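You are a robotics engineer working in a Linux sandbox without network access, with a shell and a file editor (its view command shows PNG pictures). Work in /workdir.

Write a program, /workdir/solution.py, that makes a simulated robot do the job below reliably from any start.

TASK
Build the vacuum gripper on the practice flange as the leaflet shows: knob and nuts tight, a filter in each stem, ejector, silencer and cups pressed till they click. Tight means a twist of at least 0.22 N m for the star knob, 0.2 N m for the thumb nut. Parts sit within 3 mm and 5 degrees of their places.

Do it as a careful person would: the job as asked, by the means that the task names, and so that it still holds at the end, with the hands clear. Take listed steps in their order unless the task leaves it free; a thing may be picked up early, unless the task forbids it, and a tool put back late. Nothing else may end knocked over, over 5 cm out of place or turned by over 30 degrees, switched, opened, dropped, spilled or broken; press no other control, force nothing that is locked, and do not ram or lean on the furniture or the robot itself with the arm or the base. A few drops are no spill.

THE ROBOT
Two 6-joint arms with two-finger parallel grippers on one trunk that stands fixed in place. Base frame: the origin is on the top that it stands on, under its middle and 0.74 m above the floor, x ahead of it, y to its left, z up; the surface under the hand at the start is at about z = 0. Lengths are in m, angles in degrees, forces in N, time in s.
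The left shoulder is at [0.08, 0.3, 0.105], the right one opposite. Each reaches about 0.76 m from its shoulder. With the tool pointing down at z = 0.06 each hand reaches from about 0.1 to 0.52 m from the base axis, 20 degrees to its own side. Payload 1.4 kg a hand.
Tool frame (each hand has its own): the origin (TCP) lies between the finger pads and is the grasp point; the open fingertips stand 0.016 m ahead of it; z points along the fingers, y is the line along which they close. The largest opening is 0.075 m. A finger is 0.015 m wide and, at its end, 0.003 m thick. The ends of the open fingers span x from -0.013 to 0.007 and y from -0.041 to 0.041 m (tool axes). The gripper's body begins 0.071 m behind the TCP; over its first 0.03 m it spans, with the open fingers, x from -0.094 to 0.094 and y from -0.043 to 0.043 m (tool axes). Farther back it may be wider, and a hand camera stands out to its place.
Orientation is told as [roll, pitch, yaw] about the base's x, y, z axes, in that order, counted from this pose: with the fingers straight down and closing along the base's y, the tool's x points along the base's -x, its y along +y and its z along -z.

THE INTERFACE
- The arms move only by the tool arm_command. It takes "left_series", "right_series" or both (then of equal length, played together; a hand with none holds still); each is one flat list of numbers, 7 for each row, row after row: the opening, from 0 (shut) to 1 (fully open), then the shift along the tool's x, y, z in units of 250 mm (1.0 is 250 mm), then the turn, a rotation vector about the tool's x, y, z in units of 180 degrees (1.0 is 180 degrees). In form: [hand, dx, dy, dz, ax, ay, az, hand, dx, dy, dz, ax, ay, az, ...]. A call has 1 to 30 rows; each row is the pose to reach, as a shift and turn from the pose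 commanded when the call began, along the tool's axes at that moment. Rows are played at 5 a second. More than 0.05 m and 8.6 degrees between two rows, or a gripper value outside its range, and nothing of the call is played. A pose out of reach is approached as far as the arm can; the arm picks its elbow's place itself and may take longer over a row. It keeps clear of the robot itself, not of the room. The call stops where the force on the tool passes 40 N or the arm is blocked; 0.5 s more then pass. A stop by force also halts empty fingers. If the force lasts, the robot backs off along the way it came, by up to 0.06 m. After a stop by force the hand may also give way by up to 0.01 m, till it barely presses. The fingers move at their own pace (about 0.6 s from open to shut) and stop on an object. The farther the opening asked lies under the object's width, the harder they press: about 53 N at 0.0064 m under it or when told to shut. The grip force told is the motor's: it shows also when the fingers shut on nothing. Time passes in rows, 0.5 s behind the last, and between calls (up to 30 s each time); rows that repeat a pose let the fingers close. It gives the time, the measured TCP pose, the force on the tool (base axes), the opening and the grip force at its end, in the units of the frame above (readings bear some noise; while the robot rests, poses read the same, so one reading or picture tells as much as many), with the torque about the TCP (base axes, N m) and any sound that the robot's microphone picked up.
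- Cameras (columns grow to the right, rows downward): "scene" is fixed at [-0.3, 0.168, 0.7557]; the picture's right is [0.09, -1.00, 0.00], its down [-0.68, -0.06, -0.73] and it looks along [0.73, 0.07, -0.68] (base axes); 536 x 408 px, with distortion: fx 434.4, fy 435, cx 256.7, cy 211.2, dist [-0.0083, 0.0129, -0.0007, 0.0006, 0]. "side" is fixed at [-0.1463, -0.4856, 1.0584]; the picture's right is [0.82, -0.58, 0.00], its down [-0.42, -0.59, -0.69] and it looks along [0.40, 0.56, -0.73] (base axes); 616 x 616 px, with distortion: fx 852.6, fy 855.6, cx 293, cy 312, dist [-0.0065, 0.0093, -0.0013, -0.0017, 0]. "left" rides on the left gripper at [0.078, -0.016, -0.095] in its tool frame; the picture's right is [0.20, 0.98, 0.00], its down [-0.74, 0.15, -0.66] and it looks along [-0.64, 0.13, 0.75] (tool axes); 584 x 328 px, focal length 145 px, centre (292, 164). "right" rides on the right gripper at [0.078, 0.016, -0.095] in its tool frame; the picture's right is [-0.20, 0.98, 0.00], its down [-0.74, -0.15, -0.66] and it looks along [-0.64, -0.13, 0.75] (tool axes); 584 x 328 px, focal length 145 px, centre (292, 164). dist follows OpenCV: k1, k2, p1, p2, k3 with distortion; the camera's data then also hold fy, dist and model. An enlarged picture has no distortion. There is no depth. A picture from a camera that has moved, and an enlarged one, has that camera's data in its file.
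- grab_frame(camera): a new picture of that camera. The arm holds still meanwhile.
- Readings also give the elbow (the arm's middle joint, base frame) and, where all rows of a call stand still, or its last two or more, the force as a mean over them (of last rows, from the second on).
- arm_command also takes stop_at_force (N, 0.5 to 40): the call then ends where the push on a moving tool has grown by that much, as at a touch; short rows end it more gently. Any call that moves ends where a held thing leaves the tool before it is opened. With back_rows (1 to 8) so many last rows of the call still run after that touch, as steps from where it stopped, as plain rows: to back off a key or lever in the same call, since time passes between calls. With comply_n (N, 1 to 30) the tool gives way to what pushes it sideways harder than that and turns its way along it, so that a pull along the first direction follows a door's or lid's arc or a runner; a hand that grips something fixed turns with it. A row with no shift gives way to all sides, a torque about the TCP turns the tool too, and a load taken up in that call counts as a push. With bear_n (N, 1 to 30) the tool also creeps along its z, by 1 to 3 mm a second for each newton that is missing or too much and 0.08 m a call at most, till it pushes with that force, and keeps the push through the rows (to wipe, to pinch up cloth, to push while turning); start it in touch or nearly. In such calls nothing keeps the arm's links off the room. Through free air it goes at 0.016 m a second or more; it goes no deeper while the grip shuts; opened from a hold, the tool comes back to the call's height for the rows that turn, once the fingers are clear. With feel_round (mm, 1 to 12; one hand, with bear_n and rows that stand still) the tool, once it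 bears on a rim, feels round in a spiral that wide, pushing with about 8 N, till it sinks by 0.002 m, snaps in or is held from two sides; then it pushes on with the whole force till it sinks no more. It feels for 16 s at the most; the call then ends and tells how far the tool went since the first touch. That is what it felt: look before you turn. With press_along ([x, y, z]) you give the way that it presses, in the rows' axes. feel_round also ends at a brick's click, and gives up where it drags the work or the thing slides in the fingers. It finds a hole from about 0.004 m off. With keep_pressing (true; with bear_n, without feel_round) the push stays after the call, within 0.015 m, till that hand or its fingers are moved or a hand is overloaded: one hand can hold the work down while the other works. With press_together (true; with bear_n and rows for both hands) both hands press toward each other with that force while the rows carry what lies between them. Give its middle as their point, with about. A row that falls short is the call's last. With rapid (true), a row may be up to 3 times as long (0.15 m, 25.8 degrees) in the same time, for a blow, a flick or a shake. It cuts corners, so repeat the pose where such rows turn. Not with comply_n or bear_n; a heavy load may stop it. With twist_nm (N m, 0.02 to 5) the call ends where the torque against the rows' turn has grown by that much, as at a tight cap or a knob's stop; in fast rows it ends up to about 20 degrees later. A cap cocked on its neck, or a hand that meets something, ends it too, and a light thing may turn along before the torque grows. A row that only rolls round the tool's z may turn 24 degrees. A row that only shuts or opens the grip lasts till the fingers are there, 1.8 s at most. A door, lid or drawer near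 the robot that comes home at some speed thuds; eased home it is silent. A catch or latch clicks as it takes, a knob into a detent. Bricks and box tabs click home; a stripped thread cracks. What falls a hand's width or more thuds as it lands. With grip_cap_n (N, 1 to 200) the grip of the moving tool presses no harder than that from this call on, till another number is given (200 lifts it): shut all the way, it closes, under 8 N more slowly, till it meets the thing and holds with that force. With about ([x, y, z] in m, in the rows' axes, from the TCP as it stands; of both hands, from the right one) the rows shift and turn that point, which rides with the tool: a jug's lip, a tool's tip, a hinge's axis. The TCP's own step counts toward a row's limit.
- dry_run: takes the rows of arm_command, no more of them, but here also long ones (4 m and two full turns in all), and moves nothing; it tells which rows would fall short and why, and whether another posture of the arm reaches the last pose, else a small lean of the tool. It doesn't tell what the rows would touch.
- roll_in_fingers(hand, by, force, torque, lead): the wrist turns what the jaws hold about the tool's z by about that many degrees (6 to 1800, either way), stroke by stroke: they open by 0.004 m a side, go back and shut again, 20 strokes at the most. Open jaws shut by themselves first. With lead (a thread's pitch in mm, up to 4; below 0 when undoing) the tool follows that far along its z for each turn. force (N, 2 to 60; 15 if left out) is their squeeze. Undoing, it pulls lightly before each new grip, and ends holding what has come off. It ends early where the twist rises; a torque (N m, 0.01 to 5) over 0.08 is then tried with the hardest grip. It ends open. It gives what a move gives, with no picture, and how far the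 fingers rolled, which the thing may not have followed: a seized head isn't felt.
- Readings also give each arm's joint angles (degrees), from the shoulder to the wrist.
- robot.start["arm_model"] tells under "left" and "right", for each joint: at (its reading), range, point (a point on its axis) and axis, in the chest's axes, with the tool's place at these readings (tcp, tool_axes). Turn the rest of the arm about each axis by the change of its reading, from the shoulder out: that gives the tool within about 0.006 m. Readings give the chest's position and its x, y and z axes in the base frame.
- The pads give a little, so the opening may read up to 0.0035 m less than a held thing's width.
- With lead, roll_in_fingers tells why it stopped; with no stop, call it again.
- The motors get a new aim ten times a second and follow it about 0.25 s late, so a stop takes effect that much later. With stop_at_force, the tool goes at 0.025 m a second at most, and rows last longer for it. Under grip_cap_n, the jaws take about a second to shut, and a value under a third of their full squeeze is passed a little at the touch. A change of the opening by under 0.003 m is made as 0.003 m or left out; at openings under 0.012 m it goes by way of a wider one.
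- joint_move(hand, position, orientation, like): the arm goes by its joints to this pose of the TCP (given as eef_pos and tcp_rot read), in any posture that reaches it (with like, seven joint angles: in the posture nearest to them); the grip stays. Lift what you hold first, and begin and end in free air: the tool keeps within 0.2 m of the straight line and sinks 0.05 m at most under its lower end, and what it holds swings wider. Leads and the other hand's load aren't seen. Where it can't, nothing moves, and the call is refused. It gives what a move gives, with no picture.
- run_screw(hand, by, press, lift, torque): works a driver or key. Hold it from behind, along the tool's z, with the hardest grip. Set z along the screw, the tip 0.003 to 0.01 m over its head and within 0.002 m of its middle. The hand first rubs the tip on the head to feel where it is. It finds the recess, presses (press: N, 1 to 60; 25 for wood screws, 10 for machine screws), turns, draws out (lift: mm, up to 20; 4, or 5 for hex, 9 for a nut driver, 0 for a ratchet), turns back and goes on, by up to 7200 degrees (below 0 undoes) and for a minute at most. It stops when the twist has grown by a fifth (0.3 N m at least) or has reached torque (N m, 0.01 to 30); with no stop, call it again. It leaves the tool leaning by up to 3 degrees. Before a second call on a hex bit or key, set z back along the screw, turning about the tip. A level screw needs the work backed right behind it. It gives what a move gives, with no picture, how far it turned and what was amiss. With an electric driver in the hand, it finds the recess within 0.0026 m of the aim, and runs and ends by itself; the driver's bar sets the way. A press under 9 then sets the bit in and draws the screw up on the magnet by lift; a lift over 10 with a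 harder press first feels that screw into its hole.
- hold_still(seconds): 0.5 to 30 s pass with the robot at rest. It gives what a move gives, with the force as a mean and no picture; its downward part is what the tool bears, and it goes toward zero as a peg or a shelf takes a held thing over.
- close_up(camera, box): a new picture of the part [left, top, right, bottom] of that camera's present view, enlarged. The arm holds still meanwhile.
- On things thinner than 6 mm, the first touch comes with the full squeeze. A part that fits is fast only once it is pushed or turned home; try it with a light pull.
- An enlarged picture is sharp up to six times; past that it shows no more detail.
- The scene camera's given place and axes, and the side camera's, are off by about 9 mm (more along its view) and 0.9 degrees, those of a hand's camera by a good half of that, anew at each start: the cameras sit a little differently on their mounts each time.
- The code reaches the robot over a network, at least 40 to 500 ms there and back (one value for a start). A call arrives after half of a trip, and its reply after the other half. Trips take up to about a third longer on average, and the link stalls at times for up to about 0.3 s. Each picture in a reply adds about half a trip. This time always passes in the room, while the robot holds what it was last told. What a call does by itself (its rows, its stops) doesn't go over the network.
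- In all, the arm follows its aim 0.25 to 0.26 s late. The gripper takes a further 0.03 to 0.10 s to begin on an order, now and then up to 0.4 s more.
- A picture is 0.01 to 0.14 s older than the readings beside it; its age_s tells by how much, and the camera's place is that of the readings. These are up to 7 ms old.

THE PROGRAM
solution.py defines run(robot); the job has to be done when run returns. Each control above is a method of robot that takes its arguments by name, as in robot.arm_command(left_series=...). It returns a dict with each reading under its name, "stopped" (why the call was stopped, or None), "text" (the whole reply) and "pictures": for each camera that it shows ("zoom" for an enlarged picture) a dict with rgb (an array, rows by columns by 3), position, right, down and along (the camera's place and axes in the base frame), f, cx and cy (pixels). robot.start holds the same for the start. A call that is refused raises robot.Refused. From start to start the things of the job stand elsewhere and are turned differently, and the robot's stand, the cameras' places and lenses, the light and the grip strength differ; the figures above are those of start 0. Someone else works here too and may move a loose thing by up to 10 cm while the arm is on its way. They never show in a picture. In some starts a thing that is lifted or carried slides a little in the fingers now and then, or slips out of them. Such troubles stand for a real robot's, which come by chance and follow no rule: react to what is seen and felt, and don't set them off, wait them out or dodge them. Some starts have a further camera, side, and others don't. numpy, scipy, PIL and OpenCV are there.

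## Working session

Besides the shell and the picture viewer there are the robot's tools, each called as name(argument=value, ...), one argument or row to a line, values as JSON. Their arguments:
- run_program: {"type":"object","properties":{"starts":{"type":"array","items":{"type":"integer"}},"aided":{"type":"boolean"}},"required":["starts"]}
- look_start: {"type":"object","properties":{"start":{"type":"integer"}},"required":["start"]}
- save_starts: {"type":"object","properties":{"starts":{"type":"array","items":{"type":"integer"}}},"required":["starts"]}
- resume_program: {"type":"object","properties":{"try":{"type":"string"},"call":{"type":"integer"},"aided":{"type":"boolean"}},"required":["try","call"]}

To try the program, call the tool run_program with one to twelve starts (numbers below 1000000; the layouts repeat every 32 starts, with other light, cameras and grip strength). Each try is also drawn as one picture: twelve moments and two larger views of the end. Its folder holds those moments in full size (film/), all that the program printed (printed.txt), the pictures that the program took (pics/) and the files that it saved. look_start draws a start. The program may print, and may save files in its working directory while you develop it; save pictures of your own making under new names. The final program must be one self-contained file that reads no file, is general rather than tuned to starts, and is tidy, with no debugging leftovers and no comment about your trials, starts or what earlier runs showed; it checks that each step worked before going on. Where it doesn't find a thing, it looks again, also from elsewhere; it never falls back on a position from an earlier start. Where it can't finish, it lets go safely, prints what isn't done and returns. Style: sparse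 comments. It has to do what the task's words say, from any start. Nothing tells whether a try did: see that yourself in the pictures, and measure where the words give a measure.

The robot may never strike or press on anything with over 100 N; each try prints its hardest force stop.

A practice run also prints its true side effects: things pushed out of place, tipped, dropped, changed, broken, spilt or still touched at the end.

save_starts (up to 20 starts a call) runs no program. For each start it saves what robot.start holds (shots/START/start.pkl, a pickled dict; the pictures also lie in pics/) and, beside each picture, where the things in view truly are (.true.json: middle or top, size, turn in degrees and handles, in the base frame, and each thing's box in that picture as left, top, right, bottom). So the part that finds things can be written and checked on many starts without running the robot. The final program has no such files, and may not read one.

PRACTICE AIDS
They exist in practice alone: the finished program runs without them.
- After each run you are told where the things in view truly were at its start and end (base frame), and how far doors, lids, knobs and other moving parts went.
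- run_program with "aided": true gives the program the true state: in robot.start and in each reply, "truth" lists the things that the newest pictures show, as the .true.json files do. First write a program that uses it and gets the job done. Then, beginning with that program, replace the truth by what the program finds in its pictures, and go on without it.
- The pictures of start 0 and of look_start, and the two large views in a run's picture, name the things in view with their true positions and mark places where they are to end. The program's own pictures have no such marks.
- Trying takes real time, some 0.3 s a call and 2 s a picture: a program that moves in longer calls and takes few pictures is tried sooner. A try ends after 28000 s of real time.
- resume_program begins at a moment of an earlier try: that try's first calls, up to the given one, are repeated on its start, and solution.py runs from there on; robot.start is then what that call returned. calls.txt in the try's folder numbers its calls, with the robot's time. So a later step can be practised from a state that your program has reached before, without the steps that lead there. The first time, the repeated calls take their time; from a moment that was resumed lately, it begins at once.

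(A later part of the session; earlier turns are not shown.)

```bash
cd /workdir; cat src/world.py src/room.py src/arm.py
```

```text
# ---------------------------------------------------------------- one Kalman filter over arms, cameras and things

class Node:
    """A pose, local to a parent's; its six error terms are a shift and a turn in the parent's axes."""
    size = 6

    def __init__(self, local, parent=None):
        self.local, self.parent = local, parent

    @property
    def T(self):
        return self.local if self.parent is None else self.parent.T @ self.local

    @property
    def p(self):
        return self.T[:3, 3]

    def motion(self, n, at):
        """Shift (of the point at) and turn of this node for each term of the state."""
        J = np.zeros((6, n)) if self.parent is None else self.parent.motion(n, at)
        R = np.eye(3) if self.parent is None else self.parent.T[:3, :3]
        J[:, self.terms] = np.hstack([np.vstack([R, 0 * R]), turns(R.T, at - self.p)])
        return J

    def correct(self, x):
        self.local = nudged(self.local, x)


def turns(axes, arms):
    return np.hstack([np.cross(axes, arms), axes]).T


class Thing(Node):
    def __init__(self, kind, local, parent=None):
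        super().__init__(local, parent)
        self.kind, self.shape = kind, SHAPES[kind]

    def body(self):
        return Body(self.kind, self.T)


class Camera(Node):
    def __init__(self, name, picture, parent=None):
        self.name, self.lens = name, View(picture)
        self.mount = self.lens.T
        if parent:
            self.mount = pose(camera_place(name), parent.read[:3, :3].T @ self.lens.T[:3, :3])
            self.offset = self.lens.T[:3, 3] - apply(parent.read, camera_place(name))
        super().__init__(self.mount, parent)

    def reading(self, view):
        """The tool's reading when a hand's picture was taken; the two differ by an offset in base axes."""
        T = view.T @ inv(self.mount)
        self.offset += 0.3 * np.clip(T[:3, 3] - self.parent.read[:3, 3] - self.offset, -0.0005, 0.0005)
        return pose(T[:3, 3] - self.offset, T[:3, :3])

    def box(self, points, most):
        """The part of the picture that holds the points, enlarged so many times at most."""
        lens = self.lens
        size = np.array([lens.w, lens.h])
        uv = np.clip(lens.pixels(apply(inv(self.T), points)), 0, size)
        extent = size * np.clip((np.ptp(uv, axis=0) / size).max(), 1 / most, 1)
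        corner = np.clip((uv.min(0) + uv.max(0) - extent) / 2, 0, size - extent)
        return [int(round(v)) for v in (*corner, *(corner + extent))]


MID = np.radians([0, 45, 80, 45, 0, 0])
STRAIGHTEST = math.radians(30)
MASSES = np.array([[0, 0, 0, 0], [1, 0.8, 0.4, 0.7], [0, 1.4, 0.7, 1.2], [0, 0, 2.4, 4.2], [0, 0, 0, 10], [0, 0, 0, 0]])
WOBBLE = np.diag(spread(0.9, 0.8, 0.2, 0.2))


class Tool(Node):
    """The true tool pose. Terms: a shift that the joints make up, the base's lean, the joints' offsets,
    gains and sags, and a wobble that fades as the arm moves."""
    size = 30
    prior = np.concatenate([np.diag(spread(3.5, 3.5, 0.8, 0.6)), np.radians([1.0, 1.0, 1.2, 2.5, 1.8, 2]), np.full(6, 0.004),
                            np.radians([0, 0.7, 0.7, 0.7, 0.5, 0]), WOBBLE])

    def __init__(self, hand, read, q):
        super().__init__(None)
        self.hand, self.values = hand, np.zeros(self.size)
        self.set_reading(read, q)

    def first_spread(self):
        """Whatever the joints' errors, the tool starts within millimetres of its reading."""
        S = np.diag(self.prior)
        S[:3, 3:24] -= self.own_motion(self.p)[:3, 3:24] * self.prior[3:24]
        return S

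    def joint_terms(self, q):
        points, axes, T = chain(self.hand, q)
        J = turns(axes, T[:3, 3] - points)
        shift = np.linalg.solve(J.T @ J + 0.011 ** 2 * np.eye(6), J.T[:, :3])
        arms = MASSES @ np.vstack([points[2:5], apply(T, [-CRANK, 0, -0.1])]) - MASSES.sum(1)[:, None] * points
        sag = arms[:, 0] * axes[:, 1] - arms[:, 1] * axes[:, 0]
        return np.hstack([shift, np.zeros((6, 3)), np.eye(6), np.diag(q - MID), np.diag(sag)])

    def true_joints(self, q):
        return q + self.joint_terms(q) @ self.values[:24]

    def model(self, q):
        T = forward(self.hand, self.true_joints(q))
        return nudged(nudged(T, np.r_[0, 0, 0, self.values[3:6]], foot(self.hand)), self.values[24:])

    def set_reading(self, read, q):
        self.read, self.q = read, q
        self.local = self.model(q) @ inv(forward(self.hand, q)) @ read

    def joints_for(self, T):
        """The joint readings at which the tool truly has this pose, or None."""
        goal = inverse(self.hand, nudged(nudged(T, -self.values[24:]), np.r_[0, 0, 0, -self.values[3:6]], foot(self.hand)))
        if goal is None or goal[2] < STRAIGHTEST:
            return None
        q = goal + max(0, 0.8 - goal[2]) * np.array([0, -0.5, 1, -0.5, 0, 0])
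        for _ in range(12):
            miss = goal - self.true_joints(q)
            q = q + miss
            if np.abs(miss).max() < 3e-4:
                return q
        return None

    def own_motion(self, at):
        points, axes, _ = chain(self.hand, self.true_joints(self.q))
        J = turns(axes, at - points) @ self.joint_terms(self.q)
        J[:, 3:6] = turns(np.eye(3), at - foot(self.hand))
        return np.hstack([J, np.eye(6)[:, :3], turns(np.eye(3), at - self.p)])

    def motion(self, n, at):
        J = np.zeros((6, n))
        J[:, self.terms] = self.own_motion(at)
        return J

    def correct(self, x):
        self.values = self.values + x
        self.set_reading(self.read, self.q)


class Belief:
    def __init__(self):
        self.nodes, self.P = [], np.zeros((0, 0))

    def add(self, node, spread):
        n = len(self.P)
        node.terms = slice(n, n + node.size)
        self.nodes.append(node)
        self.P = np.pad(self.P, (0, node.size))
        self.loosen(node, spread)
        return node

    def loosen(self, node, spread):
        self.P[node.terms, node.terms] += spread @ spread.T

    def remove(self, node):
        keep = np.r_[:node.terms.start, node.terms.stop:len(self.P)]
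        self.P, self.nodes = self.P[np.ix_(keep, keep)], [n for n in self.nodes if n is not node]
        for later in self.nodes:
            if later.terms.start > node.terms.start:
                later.terms = slice(later.terms.start - node.size, later.terms.stop - node.size)

    def sighted(self, node, camera, oblong):
        """A new node on the table was placed by a camera's picture, so it shares that camera's errors."""
        J, sight = camera.motion(len(self.P), node.p), node.p - camera.p
        A = np.eye(len(self.P))
        A[node.terms] += np.vstack([J[:3] - np.outer(sight / sight[2], J[2]), 0 * J[:2], oblong * J[5]])
        self.P = A @ self.P @ A.T

    def attach(self, node, parent, local, spread):
        node.parent, node.local = parent, local
        self.P[node.terms], self.P[:, node.terms] = 0, 0
        self.loosen(node, spread)

    def moved(self, tool, read, q):
        way = np.abs(q - tool.q) @ [0.45, 0.45, 0.35, 0.2, 0.15, 0.08]
        keep = math.exp(-way / 0.25 - 0.03 * min(1.0, way / 0.002))
        wobble = slice(tool.terms.stop - 6, tool.terms.stop)
        self.P[wobble] *= keep
        self.P[:, wobble] *= keep
        self.P[wobble, wobble] += np.diag((1 - keep ** 2) * WOBBLE ** 2)
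        tool.values[-6:] *= keep
        tool.set_reading(read, q)

    def relative(self, node, other):
        n = len(self.P)
        return node.motion(n, node.p) - other.motion(n, node.p)

    def doubt(self, node, other):
        """How far, at one sigma, a node's place may be off as seen from another."""
        J = self.relative(node, other)[:3]
        return math.sqrt(np.linalg.eigvalsh(J @ self.P @ J.T)[-1])

    def fit(self, view, things, others, wide):
        """Fits things to a view within the present doubt; the result can then be accepted."""
        camera = view.camera
        view.T = camera.T
        J = np.vstack([self.relative(t, camera) for t in things])
        C = J @ self.P @ J.T
        for k, thing in enumerate(things):
            sight = np.r_[thing.p - camera.p, 0, 0, 0]
            floor = spread(0.08, 0.08, 0.1, 0.05)
            C[6 * k:6 * k + 6, 6 * k:6 * k + 6] += floor @ floor + np.outer(sight, sight) * 0.002 ** 2
        root = np.linalg.cholesky(C)
        fit = Fit(view, [t.body() for t in things], root, others, wide)
        fit.gain = np.linalg.solve(root, J @ self.P).T
        return fit

    def accept(self, fit):
        x = fit.gain @ fit.x
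        self.P = self.P - fit.gain @ (np.eye(len(fit.x)) - fit.cov) @ fit.gain.T
        for node in self.nodes:
            node.correct(x[node.terms])


# ---------------------------------------------------------------- room for the arm

def balls(a, b, radius, n):
    return np.linspace([*a, radius], [*b, radius], n)


def placed(T, local):
    return np.column_stack([apply(T, local[:, :3]), local[:, 3]])


def apart(a, b):
    return (np.linalg.norm(a[:, None, :3] - b[:, :3], axis=2) - a[:, 3:] - b[:, 3]).min()


def rims(spheres, eye, margin):
    """For each ball, points round its outline as seen from the eye."""
    sight = spheres[:, :3] - eye
    a = np.cross(sight, [0.1, 0.2, 1])
    b = np.cross(sight, a)
    turn = np.linspace(0, 2 * math.pi, 12, endpoint=False)[:, None, None]
    ring = np.cos(turn) * a / np.linalg.norm(a, axis=1)[:, None] + np.sin(turn) * b / np.linalg.norm(b, axis=1)[:, None]
    return np.moveaxis(spheres[:, :3] + ring * (spheres[:, 3:] + margin), 0, 1)


def finger_balls():
    z, x0, x1, y0, y1 = np.array(FINGER, float).T
    out = []
    for at in (11.5, 5, -2, -10, -18, -28, -38, -52):
        a, b, inner, outer = (np.interp(at, z, side) for side in (x0, x1, y0, y1))
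        r = (outer - inner) / 2
        out.append(balls((a + r, inner + r, at), (b - r, inner + r, at), r, math.ceil((b - a) / (r + 5))))
    return np.vstack(out) * MM


FINGER_BALLS = finger_balls()
PALM_BALLS = np.vstack([balls((x, -32, -76), (x, 32, -76), 18, 4) for x in (-6, -31, -57, -82)]
                       + [balls((-44, 0, -105), (-44, 0, -150), 34, 3), [(-85, 0, -102, 22)]]) * MM
MAST = np.vstack([balls((0, 0, 0.01), (0, 0, 0.06), 0.052, 3), balls((-0.01, 0, 0.11), (-0.16, 0, 0.54), 0.028, 16),
                  [(-0.15, 0, 0.6, 0.04), (-0.11, 0, 0.66, 0.11)]])
WRIST_MOTOR = np.array([-0.06, 0, 0.06])


def body_balls(hand):
    """The hand behind its fingers, and its camera, as balls (x, y, z, radius) in the tool frame."""
    camera = camera_place(hand)
    return np.vstack([PALM_BALLS, balls((-0.015, 0, -0.135), camera, 0.01, 7), [*camera, 0.02]])


def link_balls(hand, q):
    """Balls for the column and upper arm, and for the forearm and wrist."""
    base, shoulder, elbow, wrist, cross, _ = chain(hand, q)[0]
    crook = elbow + rz(q[0]) @ ry(q[1] + q[2]) @ [-0.06, 0, 0]
    motor = wrist + rz(q[0]) @ ry(q[1:4].sum()) @ WRIST_MOTOR
    return (np.vstack([balls(base * [1, 1, 0.3], base, 0.048, 3), balls(shoulder, elbow, 0.038, 7)]),
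            np.vstack([balls(elbow, crook, 0.052, 2), balls(crook, wrist, 0.036, 6), balls(wrist, cross, 0.044, 3), [[*motor, 0.05]]]))


SAFE_LOW = np.maximum(LOW, np.radians([-180, -180, 32, -180, -180, -180]))
LIFTS = np.radians([6, 12, 20, 30])
TUCKED = np.radians([[5, 85, 80, 0], [-22, 75, 85, 0]])


class Room:
    """What an arm has to keep clear of, as boxes with rounded edges. A strain is 0 with room to spare and 1 at a touch."""

    def __init__(self, arm, bodies):
        self.arm = arm
        solids = [(b.T, s) for b in list(bodies) + arm.cell.furniture() for s in b.shape.solids]
        spheres = np.vstack([MAST] + [a.balls() for a in arm.cell.arms if a is not arm])
        self.centres = np.vstack([[apply(T, s.centre) for T, s in solids], spheres[:, :3]])
        self.axes = np.array([T[:3, :3] for T, _ in solids] + [np.eye(3)] * len(spheres))
        self.sizes = np.array([[*(s.half - s.corner), (s.z1 - s.z0) / 2, s.corner, 0] for _, s in solids]
                              + [[0, 0, 0, 0, r + 0.012] for r in spheres[:, 3]])
        self.body = body_balls(arm.hand)

    def gaps(self, spheres, among=slice(None)):
        """From each box (rows) to each ball (columns)."""
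        sizes = self.sizes[among]
        d = np.abs((spheres[:, :3] - self.centres[among, None]) @ self.axes[among]) - sizes[:, None, :3]
        x, y, z = d[..., 0], d[..., 1], d[..., 2]
        flat = np.hypot(np.maximum(x, 0), np.maximum(y, 0)) + np.minimum(np.maximum(x, y), 0) - sizes[:, 3:4]
        return np.hypot(np.maximum(flat, 0), np.maximum(z, 0)) + np.minimum(np.maximum(flat, z), 0) - sizes[:, 4:] - spheres[:, 3]

    def clearance(self, points):
        return self.gaps(np.column_stack([points, np.zeros(len(points))])).min(0)

    def crowding(self, q, T, width, margins, load=None):
        """The strain of the arm and what it carries, given the margins wanted for the fingers and for the rest."""
        finger = FINGER_BALLS + [0, width / 2, 0, 0]
        tips = np.vstack([finger, finger * [1, -1, 1, 1]] + ([] if load is None else [load]))
        hand = placed(T, np.vstack([tips, self.body]))
        margin = np.where(np.arange(len(hand)) < len(tips), *margins)
        upper, fore = link_balls(self.arm.hand, q)
        coarse = self.gaps(np.vstack([placed(T, np.array([[-0.02, 0, -0.05, 0.17]])), upper[5:], fore]))
        gaps = self.gaps(hand, coarse[:, 0] < 0).min(0, initial=1.0)
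        level = hand[:, 2] - hand[:, 3]
        gaps = np.minimum(gaps, level if load is not None else np.where(margin < margins[1], 1.0, level))
        return 1 - min(1.0, (gaps / margin).min(), coarse[:, 1:].min() / 0.035, (apart(hand, upper) - 0.014) / 0.025)

    def strain(self, T, width, rises=(0.0,), limit=math.inf):
        """The strain of a working pose and of those above it, the joints' limits included."""
        worst = 0.0
        for rise in rises:
            U = raised(T, rise)
            q = self.arm.tool.joints_for(U)
            slack = -1.0 if q is None else min(3 * (q - SAFE_LOW)[2], (q - LOW).min() * 3, (HIGH - q).min() * 4) / 0.6
            if slack < 0:
                return math.inf
            worst = max(worst, 1 - slack, 0.25 - 0.57 * (q - SAFE_LOW)[2], self.crowding(q, U, width, (0.008, 0.018)))
            if worst > limit:
                break
        return worst

    def route(self, goal):
        """Joint vectors that lead to the goal with room to spare: straight, or by way of raised ones."""
        arm = self.arm
        load = np.zeros((0, 4))
        if arm.held:
            points = apply(arm.held.local, arm.held.shape.points[::1 + len(arm.held.shape.points) // 80])
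            load = np.column_stack([points, np.zeros(len(points))])
        width = arm.width if arm.held else max(arm.width, arm.grip * OPENING)
        outs, ins = ([q] + [q - [0, a, 0, 0, 0, 0] for a in LIFTS] + [np.r_[q[0], tuck, q[5]] for tuck in TUCKED] for q in (arm.aim, goal))
        stations, known = outs + ins, {}
        tips = [forward(arm.hand, q) for q in stations]

        def length(a, b):
            d = gap(tips[a], tips[b])
            return max(np.linalg.norm(d[:3]) / 0.04, np.linalg.norm(d[3:]) / 0.135)

        def strains(a, b):
            if (a, b) not in known:
                n = math.ceil(1.6 * length(a, b)) + 1
                path = np.linspace(stations[a], stations[b], n + 1)[1:n + (b != len(outs))]
                known[a, b] = [self.crowding(q, arm.tool.model(q), width, (0.03, 0.035), load) for q in path]
            return known[a, b]

        def legs(i, j):
            stops = list(dict.fromkeys([0, i, len(outs) + j, len(outs)]))
            return list(zip(stops, stops[1:]))

        best = (math.inf, None, None)
        ways = [legs(i, j) for i in range(len(outs)) for j in range(len(ins))]
        for rows, way in sorted((sum(length(*leg) + 1 for leg in way), way) for way in ways):
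            if rows > best[0]:
                break
            met = np.array([0.0] + [s for leg in way for s in strains(*leg)])
            best = min(best, (rows + 40 * (met ** 4).sum() + 300 * (met > 0.9).sum(), met.max(), way))
        note('route', best[2], 'cost %.0f worst %.2f' % best[:2])
        if best[1] > max(1, self.crowding(arm.aim, arm.tool.model(arm.aim), width, (0.03, 0.035), load)):
            raise Trouble('there is no free way')
        return [stations[b] for _, b in best[2] for _ in range(2)]


# ---------------------------------------------------------------- the arms and the cameras

OPENING = 0.075
SHAKE = np.radians([0.8, 0.8, -1.0, 1.0, 0.5, 0.5])
FRICTION = np.radians([0.2, 0.35, 0.35, 0.35, 0.2, 0.2])
STIFFNESS = np.array([80, 80, 80, 10, 10, 10.0])
PRESSES = (19, 21.5, 24, 26.5, 29, 31)
FADE = [1.1, -1.0, 0.9, -0.8, 0.7, -0.6, 0.5, -0.35, 0.2, 0, 0]
LEAFLET = pose([0, 0, 0.139], rx(math.radians(60)))
WALL = pose([0, 0.51, 0])


def shares(hand, a, b, pace):
    """Shares of the way between two joint vectors that keep each row within the robot's limits."""
    n = 8 if np.abs(a - b).max() > 0.1 else 1
    probes = [forward(hand, a + (b - a) * k / n) for k in range(n + 1)]
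    steps = np.array([gap(A, B) for A, B in zip(probes, probes[1:])])
    rows = max(np.linalg.norm(steps[:, :3], axis=1).max() / 0.04, np.linalg.norm(steps[:, 3:], axis=1).max() / 0.135)
    n = max(1, math.ceil(n * rows / pace))
    return np.arange(1, n + 1) / n


class Arm:
    def __init__(self, cell, hand):
        self.cell, self.hand, self.grip, self.held = cell, hand, 1.0, None
        belief, start = cell.belief, cell.robot.start
        self.tool = Tool(hand, *self.reading(start))
        belief.add(self.tool, self.tool.first_spread())
        self.camera = belief.add(Camera(hand, start['pictures'][hand], self.tool), spread(3.5, 3.5, 0.5, 0.5))
        self.fingers = [belief.add(Thing(kind, np.eye(4), self.tool), spread(0.1)) for kind in ('finger+', 'finger-')]
        self.take(start)
        self.bias = np.zeros(6)
        self.resume()

    def reading(self, reply):
        h = self.hand
        read, told = pose(reply[h + '_eef_pos'], rpy_to_R(reply[h + '_tcp_rot'])), joints_of(h, reply[h + '_joint angles'])
        q = inverse(h, read)
        return read, q if q is not None and np.abs(q - told).max() < 0.01 else told

    def take(self, reply):
        h = self.hand
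        self.cell.belief.moved(self.tool, *self.reading(reply))
        self.width = reply[h + '_gripper_width']
        self.force, self.torque = np.array(reply[h + '_wrist_force']), np.array(reply[h + '_wrist_torque'])
        for finger, sign in zip(self.fingers, (1, -1)):
            finger.local[1, 3] = sign * self.width / 2

    def resume(self):
        """The robot has taken its measured pose for the commanded one."""
        self.command, self.aim = self.tool.read, self.tool.q - self.bias

    @property
    def T(self):
        return self.tool.T

    def bearing(self, p):
        return math.atan2(p[1] - foot(self.hand)[1], p[0] - foot(self.hand)[0])

    def away(self, p):
        return math.hypot(*(p - foot(self.hand))[:2])

    def balls(self):
        return np.vstack([*link_balls(self.hand, self.tool.q), placed(self.T, body_balls(self.hand))])

    def twist(self, p):
        """Torque on the tool about the upright through a point."""
        return float((self.torque + np.cross(self.tool.p - p, self.force))[2])

    def joints(self, T):
        q = self.tool.joints_for(T)
        if q is None or (q < LOW).any() or (q > HIGH).any():
            raise Trouble('a pose lies out of reach')
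        return q

    def play(self, path, width=None, **options):
        """Commands a row for each joint vector, more where they lie far apart. True if a twist ended it."""
        if width is not None:
            self.grip = min(1.0, width / OPENING)
        rows, pace = [], 2 if options.get('rapid') else 1
        for a, b in zip([self.aim, *path], path):
            rows += [a + (b - a) * s for s in shares(self.hand, a + self.bias, b + self.bias, pace)]
        for k in range(0, len(rows), 30):
            series = []
            for q in rows[k:k + 30]:
                D = inv(self.command) @ forward(self.hand, q + self.bias)
                series += [self.grip, *(D[:3, 3] / 0.25), *(rotvec(D[:3, :3]) / math.pi)]
            reply = self.cell.call('arm_command', **{self.hand + '_series': [round(float(v), 6) for v in series]}, **options)
            self.command, self.aim = forward(self.hand, q + self.bias), q
            stopped = reply['stopped'] or reply.get(self.hand + ' hand out of reach, approached as far as the arm can')
            if stopped:
                if 'measured one' not in stopped:
                    self.take_stand(reply)
                self.resume()
                if 'twist_nm' in options and 'torque' in stopped:
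                    return True
                raise Trouble(f'the arm stopped ({stopped})')
        if self.held and self.width < 0.6 * PARTS[self.held.kind].width:
            raise Trouble(f'the {self.held.kind} left the fingers')
        return False

    def take_stand(self, reply):
        """Makes the measured pose the commanded one, after a call that left the two apart."""
        h = self.hand
        with contextlib.suppress(Trouble):
            self.cell.call('joint_move', hand=h, position=reply[h + '_eef_pos'], orientation=reply[h + '_tcp_rot'], like=reply[h + '_joint angles'])

    def straight(self, T, step):
        start = self.tool.model(self.aim)
        d = gap(start, T)
        n = max(1, math.ceil(max(np.linalg.norm(d[:3]) / step, np.linalg.norm(d[3:]) / 0.1)))
        return [self.joints(between(start, T, k / n)) for k in range(1, n + 1)]

    def line(self, T, step=0.012):
        """A straight move, each joint led by as much as its friction holds it back."""
        path = self.straight(T, step)
        lead = FRICTION * np.tanh((path[-1] - self.tool.q) / FRICTION)
        self.play([q + lead for q in path + path[-1:]])

    def off(self, T):
        return np.linalg.norm(gap(self.T, T)[:3] * [1, 1, 0.4])

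    def settle(self, T, within, tries=2):
        """Goes to a near pose with a fading shake, which leaves the joints in the middle of their friction."""
        for _ in range(tries):
            if self.off(T) < within:
                return
            *path, q = self.straight(T, 0.012)
            self.play(path + [q + a * SHAKE for a in FADE])
            miss = 0.7 * np.clip(q - self.tool.q, -0.03, 0.03)
            self.bias, self.aim = self.bias + miss, self.aim - miss

    def set_width(self, width, **options):
        self.play([self.aim], width, **options)

    def rise(self, height):
        """Goes up, drawing back as far as its reach demands."""
        back = rz(self.bearing(self.tool.p))[:, 0]
        for drawn in np.arange(0, 0.1, 0.005):
            T = nudged(raised(self.T, height), np.r_[-drawn * back, 0, 0, 0])
            q = self.tool.joints_for(T)
            if q is not None and (q < HIGH).all() and (q > LOW).all():
                return self.line(T)
        self.play([self.aim - [0, height / 0.35, 0, 0, 0, 0]])

    def give(self, q, at):
        """How far the joints' springs yield for each newton that pushes up at a point."""
        points, axes, _ = chain(self.hand, q)
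        return -turns(axes, at - points)[2] / STIFFNESS

    def can_press(self, T, at):
        """Whether the command for the hardest push from a pose stays near it, and clear of the arm itself."""
        q = self.tool.joints_for(T)
        if q is None:
            return False
        far = q + PRESSES[-1] * self.give(q, at)
        clear = apart(placed(forward(self.hand, far), body_balls(self.hand)), link_balls(self.hand, far)[0]) > 0.022
        return clear and abs(far - q)[3:5].max() < 0.35 and (far > LOW).all() and (far < HIGH).all()

    def press(self, at):
        """Pushes down at a point with growing force, through the joints' springs, till a click."""
        rest, before = self.tool.q - self.bias, 0
        give = self.give(rest, at)
        for force in PRESSES:
            self.play([rest + f * give for f in (*np.arange(before + 4, force, 4), force, force)])
            before = force
            note('press', force, self.force, self.width, self.cell.heard)
            if self.cell.clicked():
                break
        self.play([rest + f * give for f in (0.6 * before, 0.3 * before, 0)])


class Cell:
    """The robot, and what it believes about itself and the things around it."""

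    def __init__(self, robot):
        self.robot, self.belief, self.things, self.heard = robot, Belief(), [], []
        self.leaflets = [pose([x, 0.26, 0]) for x in (-0.06, 0.09)]
        pictures = robot.start['pictures']
        self.arms = [Arm(self, hand) for hand in SIDE]
        self.fixed = [self.belief.add(Camera(name, pictures[name]), spread(6, 6, 0.6, 0.6)) for name in ('side', 'scene') if name in pictures]

    def call(self, name, **arguments):
        try:
            reply = getattr(self.robot, name)(**arguments)
        except self.robot.Refused as refusal:
            raise Trouble(f'{name} was refused ({refusal})') from None
        if 'left_eef_pos' in reply:
            for arm in self.arms:
                arm.take(reply)
        if reply.get('heard'):
            self.heard.append(str(reply['heard']))
        return reply

    def clicked(self):
        return any('snap' in sound or 'click' in sound for sound in self.heard)

    def add(self, kind, local, parent, doubt):
        self.things.append(self.belief.add(Thing(kind, local, parent), doubt))
        return self.things[-1]

    def forget(self, thing):
        for rider in [t for t in self.things if t.parent is thing]:
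            self.forget(rider)
        self.things.remove(thing)
        self.belief.remove(thing)

    def all(self, kind):
        return [t for t in self.things if t.kind == kind]

    def furniture(self):
        """The arms' plinths, the wall behind the flange, and the leaflet wherever it may stand."""
        bodies = [Body('plinth', pose(foot(hand) * [1, 1, 0])) for hand in SIDE]
        for flange in self.all('flange'):
            bodies += [Body('wall', flange.T @ WALL)] + [Body('leaflet', flange.T @ T @ LEAFLET) for T in self.leaflets]
        return bodies

    def hands(self, but=()):
        return [b for arm in self.arms for b in [f.body() for f in arm.fingers if f not in but] + [Body('palm', arm.T)]]

    def view(self, camera, picture):
        view = View(picture, camera.lens.white)
        if camera.parent:
            self.belief.moved(camera.parent, camera.reading(view), camera.parent.q)
        view.camera, view.T = camera, camera.T
        spheres = [MAST] + [link_balls(a.hand, a.tool.q)[0] if a.camera is camera else a.balls() for a in self.arms]
        view.blocked = view.outlines(rims(np.vstack(spheres), camera.p, 0.008))
        return view

    def snap(self, camera, at=None, radius=0.05):
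        if at is None:
            return self.view(camera, self.call('grab_frame', camera=camera.name)['pictures'][camera.name])
        box = camera.box(at + radius * np.vstack([np.eye(3), -np.eye(3)]), 6)
        return self.view(camera, self.call('close_up', camera=camera.name, box=box)['pictures']['zoom'])

    def in_view(self, view, scale=0.0):
        """The things in the picture that show with at least so many pixels to the millimetre."""
        def shows(thing):
            C = apply(inv(view.T) @ thing.T, thing.shape.points)
            return ((C[:, 2] > 0.03) & view.free(view.pixels(C)) & (view.f[0] * MM > scale * np.linalg.norm(C, axis=1))).any()
        return [t for t in self.things if shows(t)]

    def fit(self, view, things, wide=True):
        others = [t.body() for t in self.in_view(view) if t not in things]
        return self.belief.fit(view, things, others + self.hands(things), wide)

    def match(self, view, suspect=None, play=None, things=None):
        """Takes in what the view shows, and gives the support of each thing that should show; none has any in an unsound fit.
        A suspect thing may have shifted by the given play."""
        things = things or self.in_view(view, 0.3)
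        if not things:
            return {}
        fit = self.fit(view, things)
        k = things.index(suspect) if suspect in things else None
        if k is not None and fit.count[k] >= 12 and fit.support[k] < 0.8:
            before = self.belief.P.copy()
            self.belief.loosen(suspect, play)
            other = self.fit(view, things)
            note('   loosened', suspect.kind, '%.2f -> %.2f' % (fit.support[k], other.support[k]))
            if other.sound() and other.support[k] > max(0.55, fit.support[k] + 0.15):
                fit = other
            else:
                self.belief.P = before
        draw(fit, things)
        if fit.sound():
            self.belief.accept(fit)
            view.T = view.camera.T
        return {t: s * fit.sound() for t, s, n in zip(things, fit.support, fit.count) if n >= 12}

    def look(self, camera, at=None, radius=0.05, **options):
        return self.match(self.snap(camera, at, radius), **options)
```

```bash
cd /workdir; cat src/find.py src/plan.py
```

```text
# ---------------------------------------------------------------- finding things

# For each kind that stands on the table: how many there are, its colour, and the height (mm) at which its outline is sought.
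STOCK = {'flange': (1, 'dark', 7), 'frame': (1, 'blue', 14), 'tray': (1, 'wood', 13), 'keeper': (2, 'dark', 14),
         'cup': (4, 'green', 20), 'knob': (1, 'dark', 11), 'nut': (2, 'yellow', 11)}
POCKETS = ([('stem', (48 * k - 96, 25, TRAY_TOP)) for k in range(4)] + [('filter', (48 * k - 96, -25, 4)) for k in range(4)]
           + [('silencer', (96, -25, TRAY_TOP)), ('ejector', (96, 25, TRAY_TOP))])
RED_AT = {'frame': (PORT_AT, 0, FRAME_THICK), 'tray': (96, 25, 30)}
OBLONG = ('flange', 'frame', 'tray', 'keeper')

# Coloured patches on the leaflet, in mm from its middle.
PRINT = {'green': [(83, -80), (166, -80), (83, -131), (166, -131), (-40, -69), (-61, -86), (7, -88), (-11, -106), (-113, -64)],
         'blue': [(-77, 84), (-54, 76), (-31, 68), (110, -105), (136, -105)], 'dark': [(-183, 69), (-122, 62), (-150, 52), (55, 80)]}


def colour_map(view, colour):
    """From 1 where the picture has that colour to -1 where it hasn't."""
    image = cv2.GaussianBlur(view.image, (0, 0), 0.7)
    level = image.mean(2)
    r, g, b = np.moveaxis(image / (level[..., None] + 0.05), 2, 0)
    excess = {'blue': lambda: b - r - 0.5, 'green': lambda: g - (r + b) / 2 - 0.3, 'red': lambda: r - g - 0.8, 'wood': lambda: r - b - 0.25,
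              'yellow': lambda: np.minimum((r + g) / 2 - b - 0.55, 0.8 - r + g),
              'dark': lambda: np.minimum(0.5 - level, 0.4 - np.abs(r - b) - np.abs(g - (r + b) / 2))}[colour]()
    return np.clip(excess / 0.1, -1, 1)


def sample(view, image, P):
    C = apply(inv(view.T), P)
    uv = np.where(C[..., 2:] > 0.03, view.pixels(C), -9).clip(-9, 9999).astype(np.float32)
    return cv2.remap(image, uv, None, cv2.INTER_LINEAR)


def template(kind, yaw, pitch):
    """Weights that add up to 1/2 over a kind's coloured outline and to -1/2 over a ring round it."""
    shape = SHAPES[kind]
    n = int((shape.radius + 0.022) / pitch)
    P = np.dstack([*np.meshgrid(*[np.arange(-n, n + 1) * pitch] * 2), np.zeros((2 * n + 1,) * 2)]) @ rz(yaw)
    own, other = np.zeros((2, 2 * n + 1, 2 * n + 1), bool)
    for solid in shape.solids:
        mask = own if solid.cue == STOCK[kind][1] else other
        mask |= solid.inside(P + solid.centre[2] * UP)
    away = cv2.distanceTransform(np.uint8(~own), cv2.DIST_L2, 3) * pitch
    ring, own = (away > 0.008) & (away < 0.022), own & ~other
    return np.float32(own / own.sum() - ring / ring.sum()) / 2


def on_bench(flange, P):
    """Whether points lie where parts can stand, and not behind the leaflet with its pictures of them."""
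    x, y, _ = np.moveaxis(apply(inv(flange.T), P), -1, 0)
    return (np.abs(x) < 0.65) & (y > -0.45) & (y < np.where(np.abs(x) < 0.24, 0.19, 0.3))


def candidates(cell, view, kind, most=4):
    """Poses at which the view seems to show a new thing of that kind, the likeliest first."""
    _, colour, height = STOCK[kind]
    known = [t.body() for t in cell.things] + cell.hands()
    covered = cv2.dilate(np.uint8(view.outlines([p for b in known for p in b.pieces()]) | view.blocked), np.ones((3, 3)))
    pitch = max(0.003, SHAPES[kind].radius / 22)
    x, y = np.meshgrid(np.arange(-0.05, 1.05, pitch), np.arange(-0.85, 0.85, pitch))
    P = np.dstack([x, y, np.full_like(x, height * MM)])
    signs = sample(view, np.where(covered, np.float32(0), colour_map(view, colour)), P)
    signs *= view.T[2, 3] > 0.35 * np.linalg.norm(P - view.T[:3, 3], axis=2)
    yaws = np.radians(np.arange(0, 180, 7.5)) if kind in OBLONG else [0.0]
    scores = np.array([cv2.filter2D(signs, -1, template(kind, yaw, pitch), borderType=cv2.BORDER_CONSTANT) for yaw in yaws])
    score = scores.max(0)
    for flange in cell.all('flange'):
        score *= on_bench(flange, P)
    found, taken = [], [t.p for t in cell.all(kind)]
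    while len(found) < most:
        for p in taken:
            score[np.hypot(x - p[0], y - p[1]) < max(0.035, 0.7 * SHAPES[kind].radius)] = 0
        k = np.unravel_index(score.argmax(), score.shape)
        if score[k] < (0.4 if kind == 'tray' else 0.5):
            break
        found.append(pose([x[k], y[k], 0], rz(yaws[scores[:, k[0], k[1]].argmax()])))
        note('   candidate', kind, show(found[-1]), '%.2f' % score[k])
        taken = [P[k]]
    return found


def right_way(cell, view, kind, T):
    """Of a pose and its half turn: the flange faces the robot, and frame and tray have a red end."""
    def merit(T):
        if kind == 'flange':
            return T[:2, 1] @ T[:2, 3]
        patch = np.mgrid[-12:13:3, -12:13:3, 0:1][..., 0].T * MM + np.array(RED_AT[kind]) * MM
        return sample(view, red, apply(T, patch)).mean() + 0.05 * T[:3, 0] @ cell.all('flange')[0].T[:3, 0]
    red = colour_map(view, 'red')
    return max(T, T @ pose(R=rz(math.pi)), key=merit) if kind == 'flange' or kind in RED_AT else T


def confirm(cell, camera, kind, T):
    """Takes a thing in, if a close-up shows its edges."""
    view = cell.snap(camera, T[:3, 3], SHAPES[kind].radius + 0.025)
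    T = right_way(cell, view, kind, T)
    if kind == 'keeper':
        thing = cell.add(kind, raised(T, REST_TOP * MM / 2), None, spread(4, 6, 2, 5))
    else:
        thing = cell.add(kind, T, None, spread(4, 0.2, 0.1, 5 * (kind in OBLONG)))
    cell.belief.sighted(thing, camera, kind in OBLONG)
    fit = cell.fit(view, [thing])
    draw(fit, [thing])
    if fit.support[0] < 0.6 or fit.count[0] < (150 if kind == 'flange' else 80 if kind in OBLONG else 50):
        cell.forget(thing)
        return None
    cell.belief.accept(fit)
    return thing


def find_leaflet(view, flange):
    """How well the leaflet's print fits the view, and the pose in the flange's frame at which it does."""
    shifts = np.mgrid[-0.12:0.14:0.004, 0.2:0.34:0.004, 0:1].reshape(3, -1, 1).transpose(1, 2, 0)
    maps = {colour: cv2.GaussianBlur((colour_map(view, colour) + 1) / 2 * ~view.blocked, (0, 0), 1) for colour in PRINT}
    best = 0.0, None
    for yaw in np.radians(np.arange(-8, 9)):
        turned = pose(R=rz(yaw)) @ LEAFLET
        score = np.hstack([sample(view, maps[colour], apply(flange.T, shifts + apply(turned, np.pad(points, ((0, 0), (0, 1))) * MM)))
                           for colour, points in PRINT.items()]).mean(1)
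        if score.max() > best[0]:
            best = score.max(), pose(shifts[score.argmax(), 0], rz(yaw))
    return best


# ---------------------------------------------------------------- planning

# Per kind, in mm: the fingertips' height over the part's origin, its width in the grip, the opening to come at it with,
# and the heights over its seat at which it meets what takes it and at which it comes to rest.
Part = collections.namedtuple('Part', 'floor width opening entry rest')
PARTS = {kind: Part(*np.array(sizes) * MM) for kind, sizes in {
    'frame': (5, 48, 68, 30, 0), 'knob': (6, 34, 48, 14, 7), 'stem': (19, 21, 36, 10, 0), 'keeper': (1.5, 33, 50, 36, 0),
    'nut': (7, 25, 37, 12, 5), 'silencer': (15, 17, 33, 10, 0), 'ejector': (15, 21, 36, 10, 0), 'filter': (18, 10.5, 26, 12, 0),
    'cup': (13, 38, 58, 20, 0)}.items()}
THREADS = {'knob': (1.25 * MM, 0.55), 'nut': (1.0 * MM, 0.45)}  # pitch, and the twist to read (N m), friction included
SNAPS = ('silencer', 'ejector', 'cup')
HEADINGS = {'frame': (0.0, math.pi), 'keeper': (math.pi / 2, -math.pi / 2)}
TILTS = np.radians([16, 10, 22, 28, 3, 33, 37, 41, 45, -6, -14])
HOVER, APPROACH = 0.045, 0.028
HOOK = np.array([0.002, 0, 0.012])

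# The tool's pose in the part's frame, the part's turn in its seat, and how far the hand can turn it on from there.
Grip = collections.namedtuple('Grip', 'cost hold turn stroke tilt', defaults=(0, 0, 0))
NO_GRIP = Grip(math.inf, None)
Drag = collections.namedtuple('Drag', 'tips end angles')


class Seat(Node):
    """A place for a part, on a thing or on the table."""

    def __init__(self, kind, local, parent=None, entry=0.0, final=False):
        super().__init__(local, parent)
        self.kind, self.entry, self.final = kind, entry, final
        self.part, self.grip, self.done, self.failed = None, NO_GRIP, False, []


def stance(kind, heading, tilt):
    R = tool_axes(heading, tilt)
    p = -0.012 * R[:, 2]
    p[2] = PARTS[kind].floor + 0.013 * math.cos(tilt) + 0.007 * abs(math.sin(tilt))
    return pose(p, R)


def best_heading(room, kind, T, tilt, rises, limit, headings):
    """The cost and heading of the handiest stance at a part's pose."""
    bearing, best = room.arm.bearing(T[:3, 3]) - yaw_of(T), (math.inf, 0.0)
    for cost, heading in sorted((0.12 * abs(wrap(h - bearing)), h) for h in headings or bearing + np.radians(np.arange(-105, 106, 15))):
        if cost >= best[0]:
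            break
        strain = room.strain(T @ stance(kind, heading, tilt), PARTS[kind].opening, rises, min(limit, best[0] - cost))
        if strain < limit:
            best = min(best, (cost + strain, heading))
    return best


def best_stroke(room, kind, T, tilt, rises, limit):
    """The cost, first heading and length of the longest clockwise stroke at a seat."""
    bearing, step = room.arm.bearing(T[:3, 3]) - yaw_of(T), math.radians(10)
    first, best = None, (math.inf, 0.0, 0.0)
    for heading in bearing + step * np.arange(10, -11, -1):
        if room.strain(T @ stance(kind, heading, tilt), PARTS[kind].opening, rises if first is None else rises[:1], limit) >= limit:
            first = None
        elif first is None:
            first = heading
        elif first - heading > 4.5 * step:
            best = min(best, (1.5 / (first - heading), first, first - heading))
    return best


def taking_cost(arm, kind, T, bodies, limit, tilts=TILTS):
    room = Room(arm, bodies + [Body(kind, T)])
    return min(best_heading(room, kind, T, tilt, (0, HOVER), limit, HEADINGS.get(kind))[0] + abs(tilt) for tilt in tilts)


def pressing_hold(arm, part, bodies):
    """The handiest hold from which a seated part can be pressed home, or None."""
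    room, found = Room(arm, bodies), []
    bearing = arm.bearing(part.p) - yaw_of(part.T)
    for tilt, slew in itertools.product(TILTS, np.radians(np.arange(-105, 106, 15))):
        hold = stance(part.kind, bearing + slew, tilt)
        if arm.can_press(part.T @ hold, part.p):
            strain = room.strain(part.T @ hold, PARTS[part.kind].opening, (0, HOVER / 2, HOVER), 0.95)
            if strain < 0.95:
                found.append((strain + abs(tilt - 0.2) + 0.12 * abs(slew), len(found), hold))
    return min(found)[2] if found else None


def plan(arm, source, seat, before, after, limit):
    """The best grip to take a part from a pose, among the bodies before, to a seat, among the bodies after."""
    kind, best = seat.kind, NO_GRIP
    part, goal = Body(kind, source), Body(kind, seat.T)
    lift = np.vstack([apply(raised(source, rise), part.shape.points) for rise in (0.02, 0.035, 0.05, 0.07)])
    if Room(arm, before).clearance(lift).min() < 0.003:
        return best
    here, there = Room(arm, before + [part]), Room(arm, after + [goal])
    rises = (0, seat.entry, seat.entry + APPROACH)
    for tilt in TILTS:
        for headings in [[h] for h in HEADINGS[kind]] if kind == 'frame' else [HEADINGS.get(kind)]:
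            cost = 0.5 * abs(tilt - TILTS[0]) + 0.3 * seat.failed.count(tilt) + 0.2 * (seat.final and kind in SNAPS and tilt > 0.5)
            if cost < best.cost:
                taking, heading = best_heading(here, kind, source, tilt, (0, HOVER / 2, HOVER), limit, headings)
                cost += taking
            if cost >= best.cost:
                continue
            if seat.final and kind in THREADS:
                giving, last, stroke = best_stroke(there, kind, seat.T, tilt, rises, limit)
            else:
                giving, last, stroke = *best_heading(there, kind, seat.T, tilt, rises, limit, headings), 0
            if cost + giving < best.cost:
                best = Grip(cost + giving, stance(kind, heading, tilt), last - heading, stroke, tilt)
    return best


def free_spots(arm, part, bodies):
    """Poses on the bench with room around them for a part, the handiest first."""
    flange, room, shape = arm.cell.all('flange')[0], Room(arm, bodies), part.shape
    rim = shape.points[::1 + len(shape.points) // 40] * [1, 1, 0]
    turns, spots = np.radians([0, 25, -25] if part.kind in OBLONG else [0]), []
    for x, y, turn in itertools.product(np.arange(-0.39, 0.4, 0.03), np.arange(-0.3, 0.13, 0.03), turns):
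        p = apply(flange.T, [x, y, 0]) * [1, 1, 0] - shape.bottom * UP
        if 0.22 < arm.away(p) < 0.44:
            T = pose(p, rz(min((arm.bearing(p) + turn - h for h in HEADINGS.get(part.kind, [0])), key=lambda a: abs(wrap(a - yaw_of(part.T))))))
            room_left = room.clearance(np.vstack([apply(T, rim + z * UP) for z in (0.01, 0.045)])).min()
            if room_left > 0.02 and apply(inv(flange.T) @ T, rim)[:, 1].min() > -0.33:
                spots.append((0.5 * np.linalg.norm(p - part.p) + 0.1 * abs(turn) - 5 * min(room_left, 0.06), len(spots), T))
    return [T for *_, T in sorted(spots)]


def hook_pose(arm, tip, slew, tilt, roll):
    R = tool_axes(arm.bearing(tip) + slew, tilt) @ rz(roll)
    return pose(tip - R @ HOOK, R)


def hook_point(arm, keeper):
    """Where shut fingertips catch a keeper: low in its nearer hole."""
    hole = min((apply(keeper.T, [0, s * STEM_AT[1] * MM, 0]) for s in (-1, 1)), key=arm.away)
    return hole + 0.004 * rz(arm.bearing(hole))[:, 0] - 0.001 * UP


def drag_path(arm, keeper, veer, bend):
    """Places of the fingertips, which sink to the table, veer aside for some steps and then head for the arm's foot,
    and poses of the keeper, which trails them."""
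    tips, poses = [hook_point(arm, keeper)], [pose(keeper.p * [1, 1, 0])]
    for step in range(16):
        tip = (tips[-1] - 0.02 * rz(arm.bearing(tips[-1]) + veer * (step < bend))[:, 0]) * [1, 1, 0]
        x, y, _ = trail = unit(poses[-1][:3, 3] - tip)
        poses.append(pose(tip + 0.06 * trail, rz(math.atan2(x, -y))))
        tips.append(tip + max(0.0005, tips[-1][2] - 0.007) * UP)
    return tips, poses


def eased(arm, start, tip, slew, tilt, roll):
    """The hand straightens up as it comes nearer."""
    return hook_pose(arm, tip, slew, max(0.4, tilt - 2.8 * (arm.away(start) - arm.away(tip))), roll)


def hook_angles(room, start):
    """Slews, tilts and rolls at which the hand can hook a point, the handiest first."""
    found = []
    for slew, roll in itertools.product(np.radians([0, -12, 12, -24, 24]), np.radians([-60, 60, -40, 40, -78, 78])):
        strains = [(room.strain(hook_pose(room.arm, start, slew, tilt, roll), 0, (0, 0.024), 1), tilt) for tilt in np.radians(np.arange(28, 67, 1.5))]
        cost, tilt = min((2 * strain + tilt if strain < 1 else math.inf, tilt) for strain, tilt in strains)
        if cost < math.inf:
            found.append((cost + 0.5 * abs(slew) + 0.3 * abs(abs(roll) - 1.05), slew, tilt, roll))
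    return [angles for _, *angles in sorted(found)]


def plan_drag(arm, keeper, bodies):
    """The path and the hand's angles by which a far keeper can be drawn to where the hand can take it."""
    start, room = hook_point(arm, keeper), Room(arm, bodies)
    outward, ways = unit((start - keeper.p) * [1, 1, 0]), []
    for veer, bend in [(0, 0)] + list(itertools.product(np.radians([-12, 12, -24, 24, -36, 36, -48, 48, -60]), (4, 9))):
        tips, poses = drag_path(arm, keeper, veer, bend)
        if (tips[1] - start) @ outward < 0.002:
            continue
        swept = np.array([apply(T, [[0, y, 0.005] for y in (-0.055, 0, 0.06)]) for T in poses])
        margins = np.minimum.accumulate(room.clearance(swept[4:].reshape(-1, 3)).reshape(-1, 3).min(1))
        for n in range(6, len(tips), 2):
            if margins[n - 4] > 0.027:
                taking = taking_cost(arm, 'keeper', poses[n], bodies, 0.6, np.radians([16, 28, 33, 37, 41]))
                ways.append((taking + 0.3 * abs(veer) + 0.03 * n - 10 * min(margins[n - 4], 0.05), len(ways), tips[:n + 1], poses[n]))
    choices = hook_angles(room, start)
    for limit, (cost, _, tips, end), angles in itertools.product((0.6, 0.9), sorted(ways), choices):
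        if cost < math.inf and all(room.strain(eased(arm, start, tip, *angles), 0) < limit for tip in tips[:1:-2]):
            return Drag(tips, end, angles)
    return None
```

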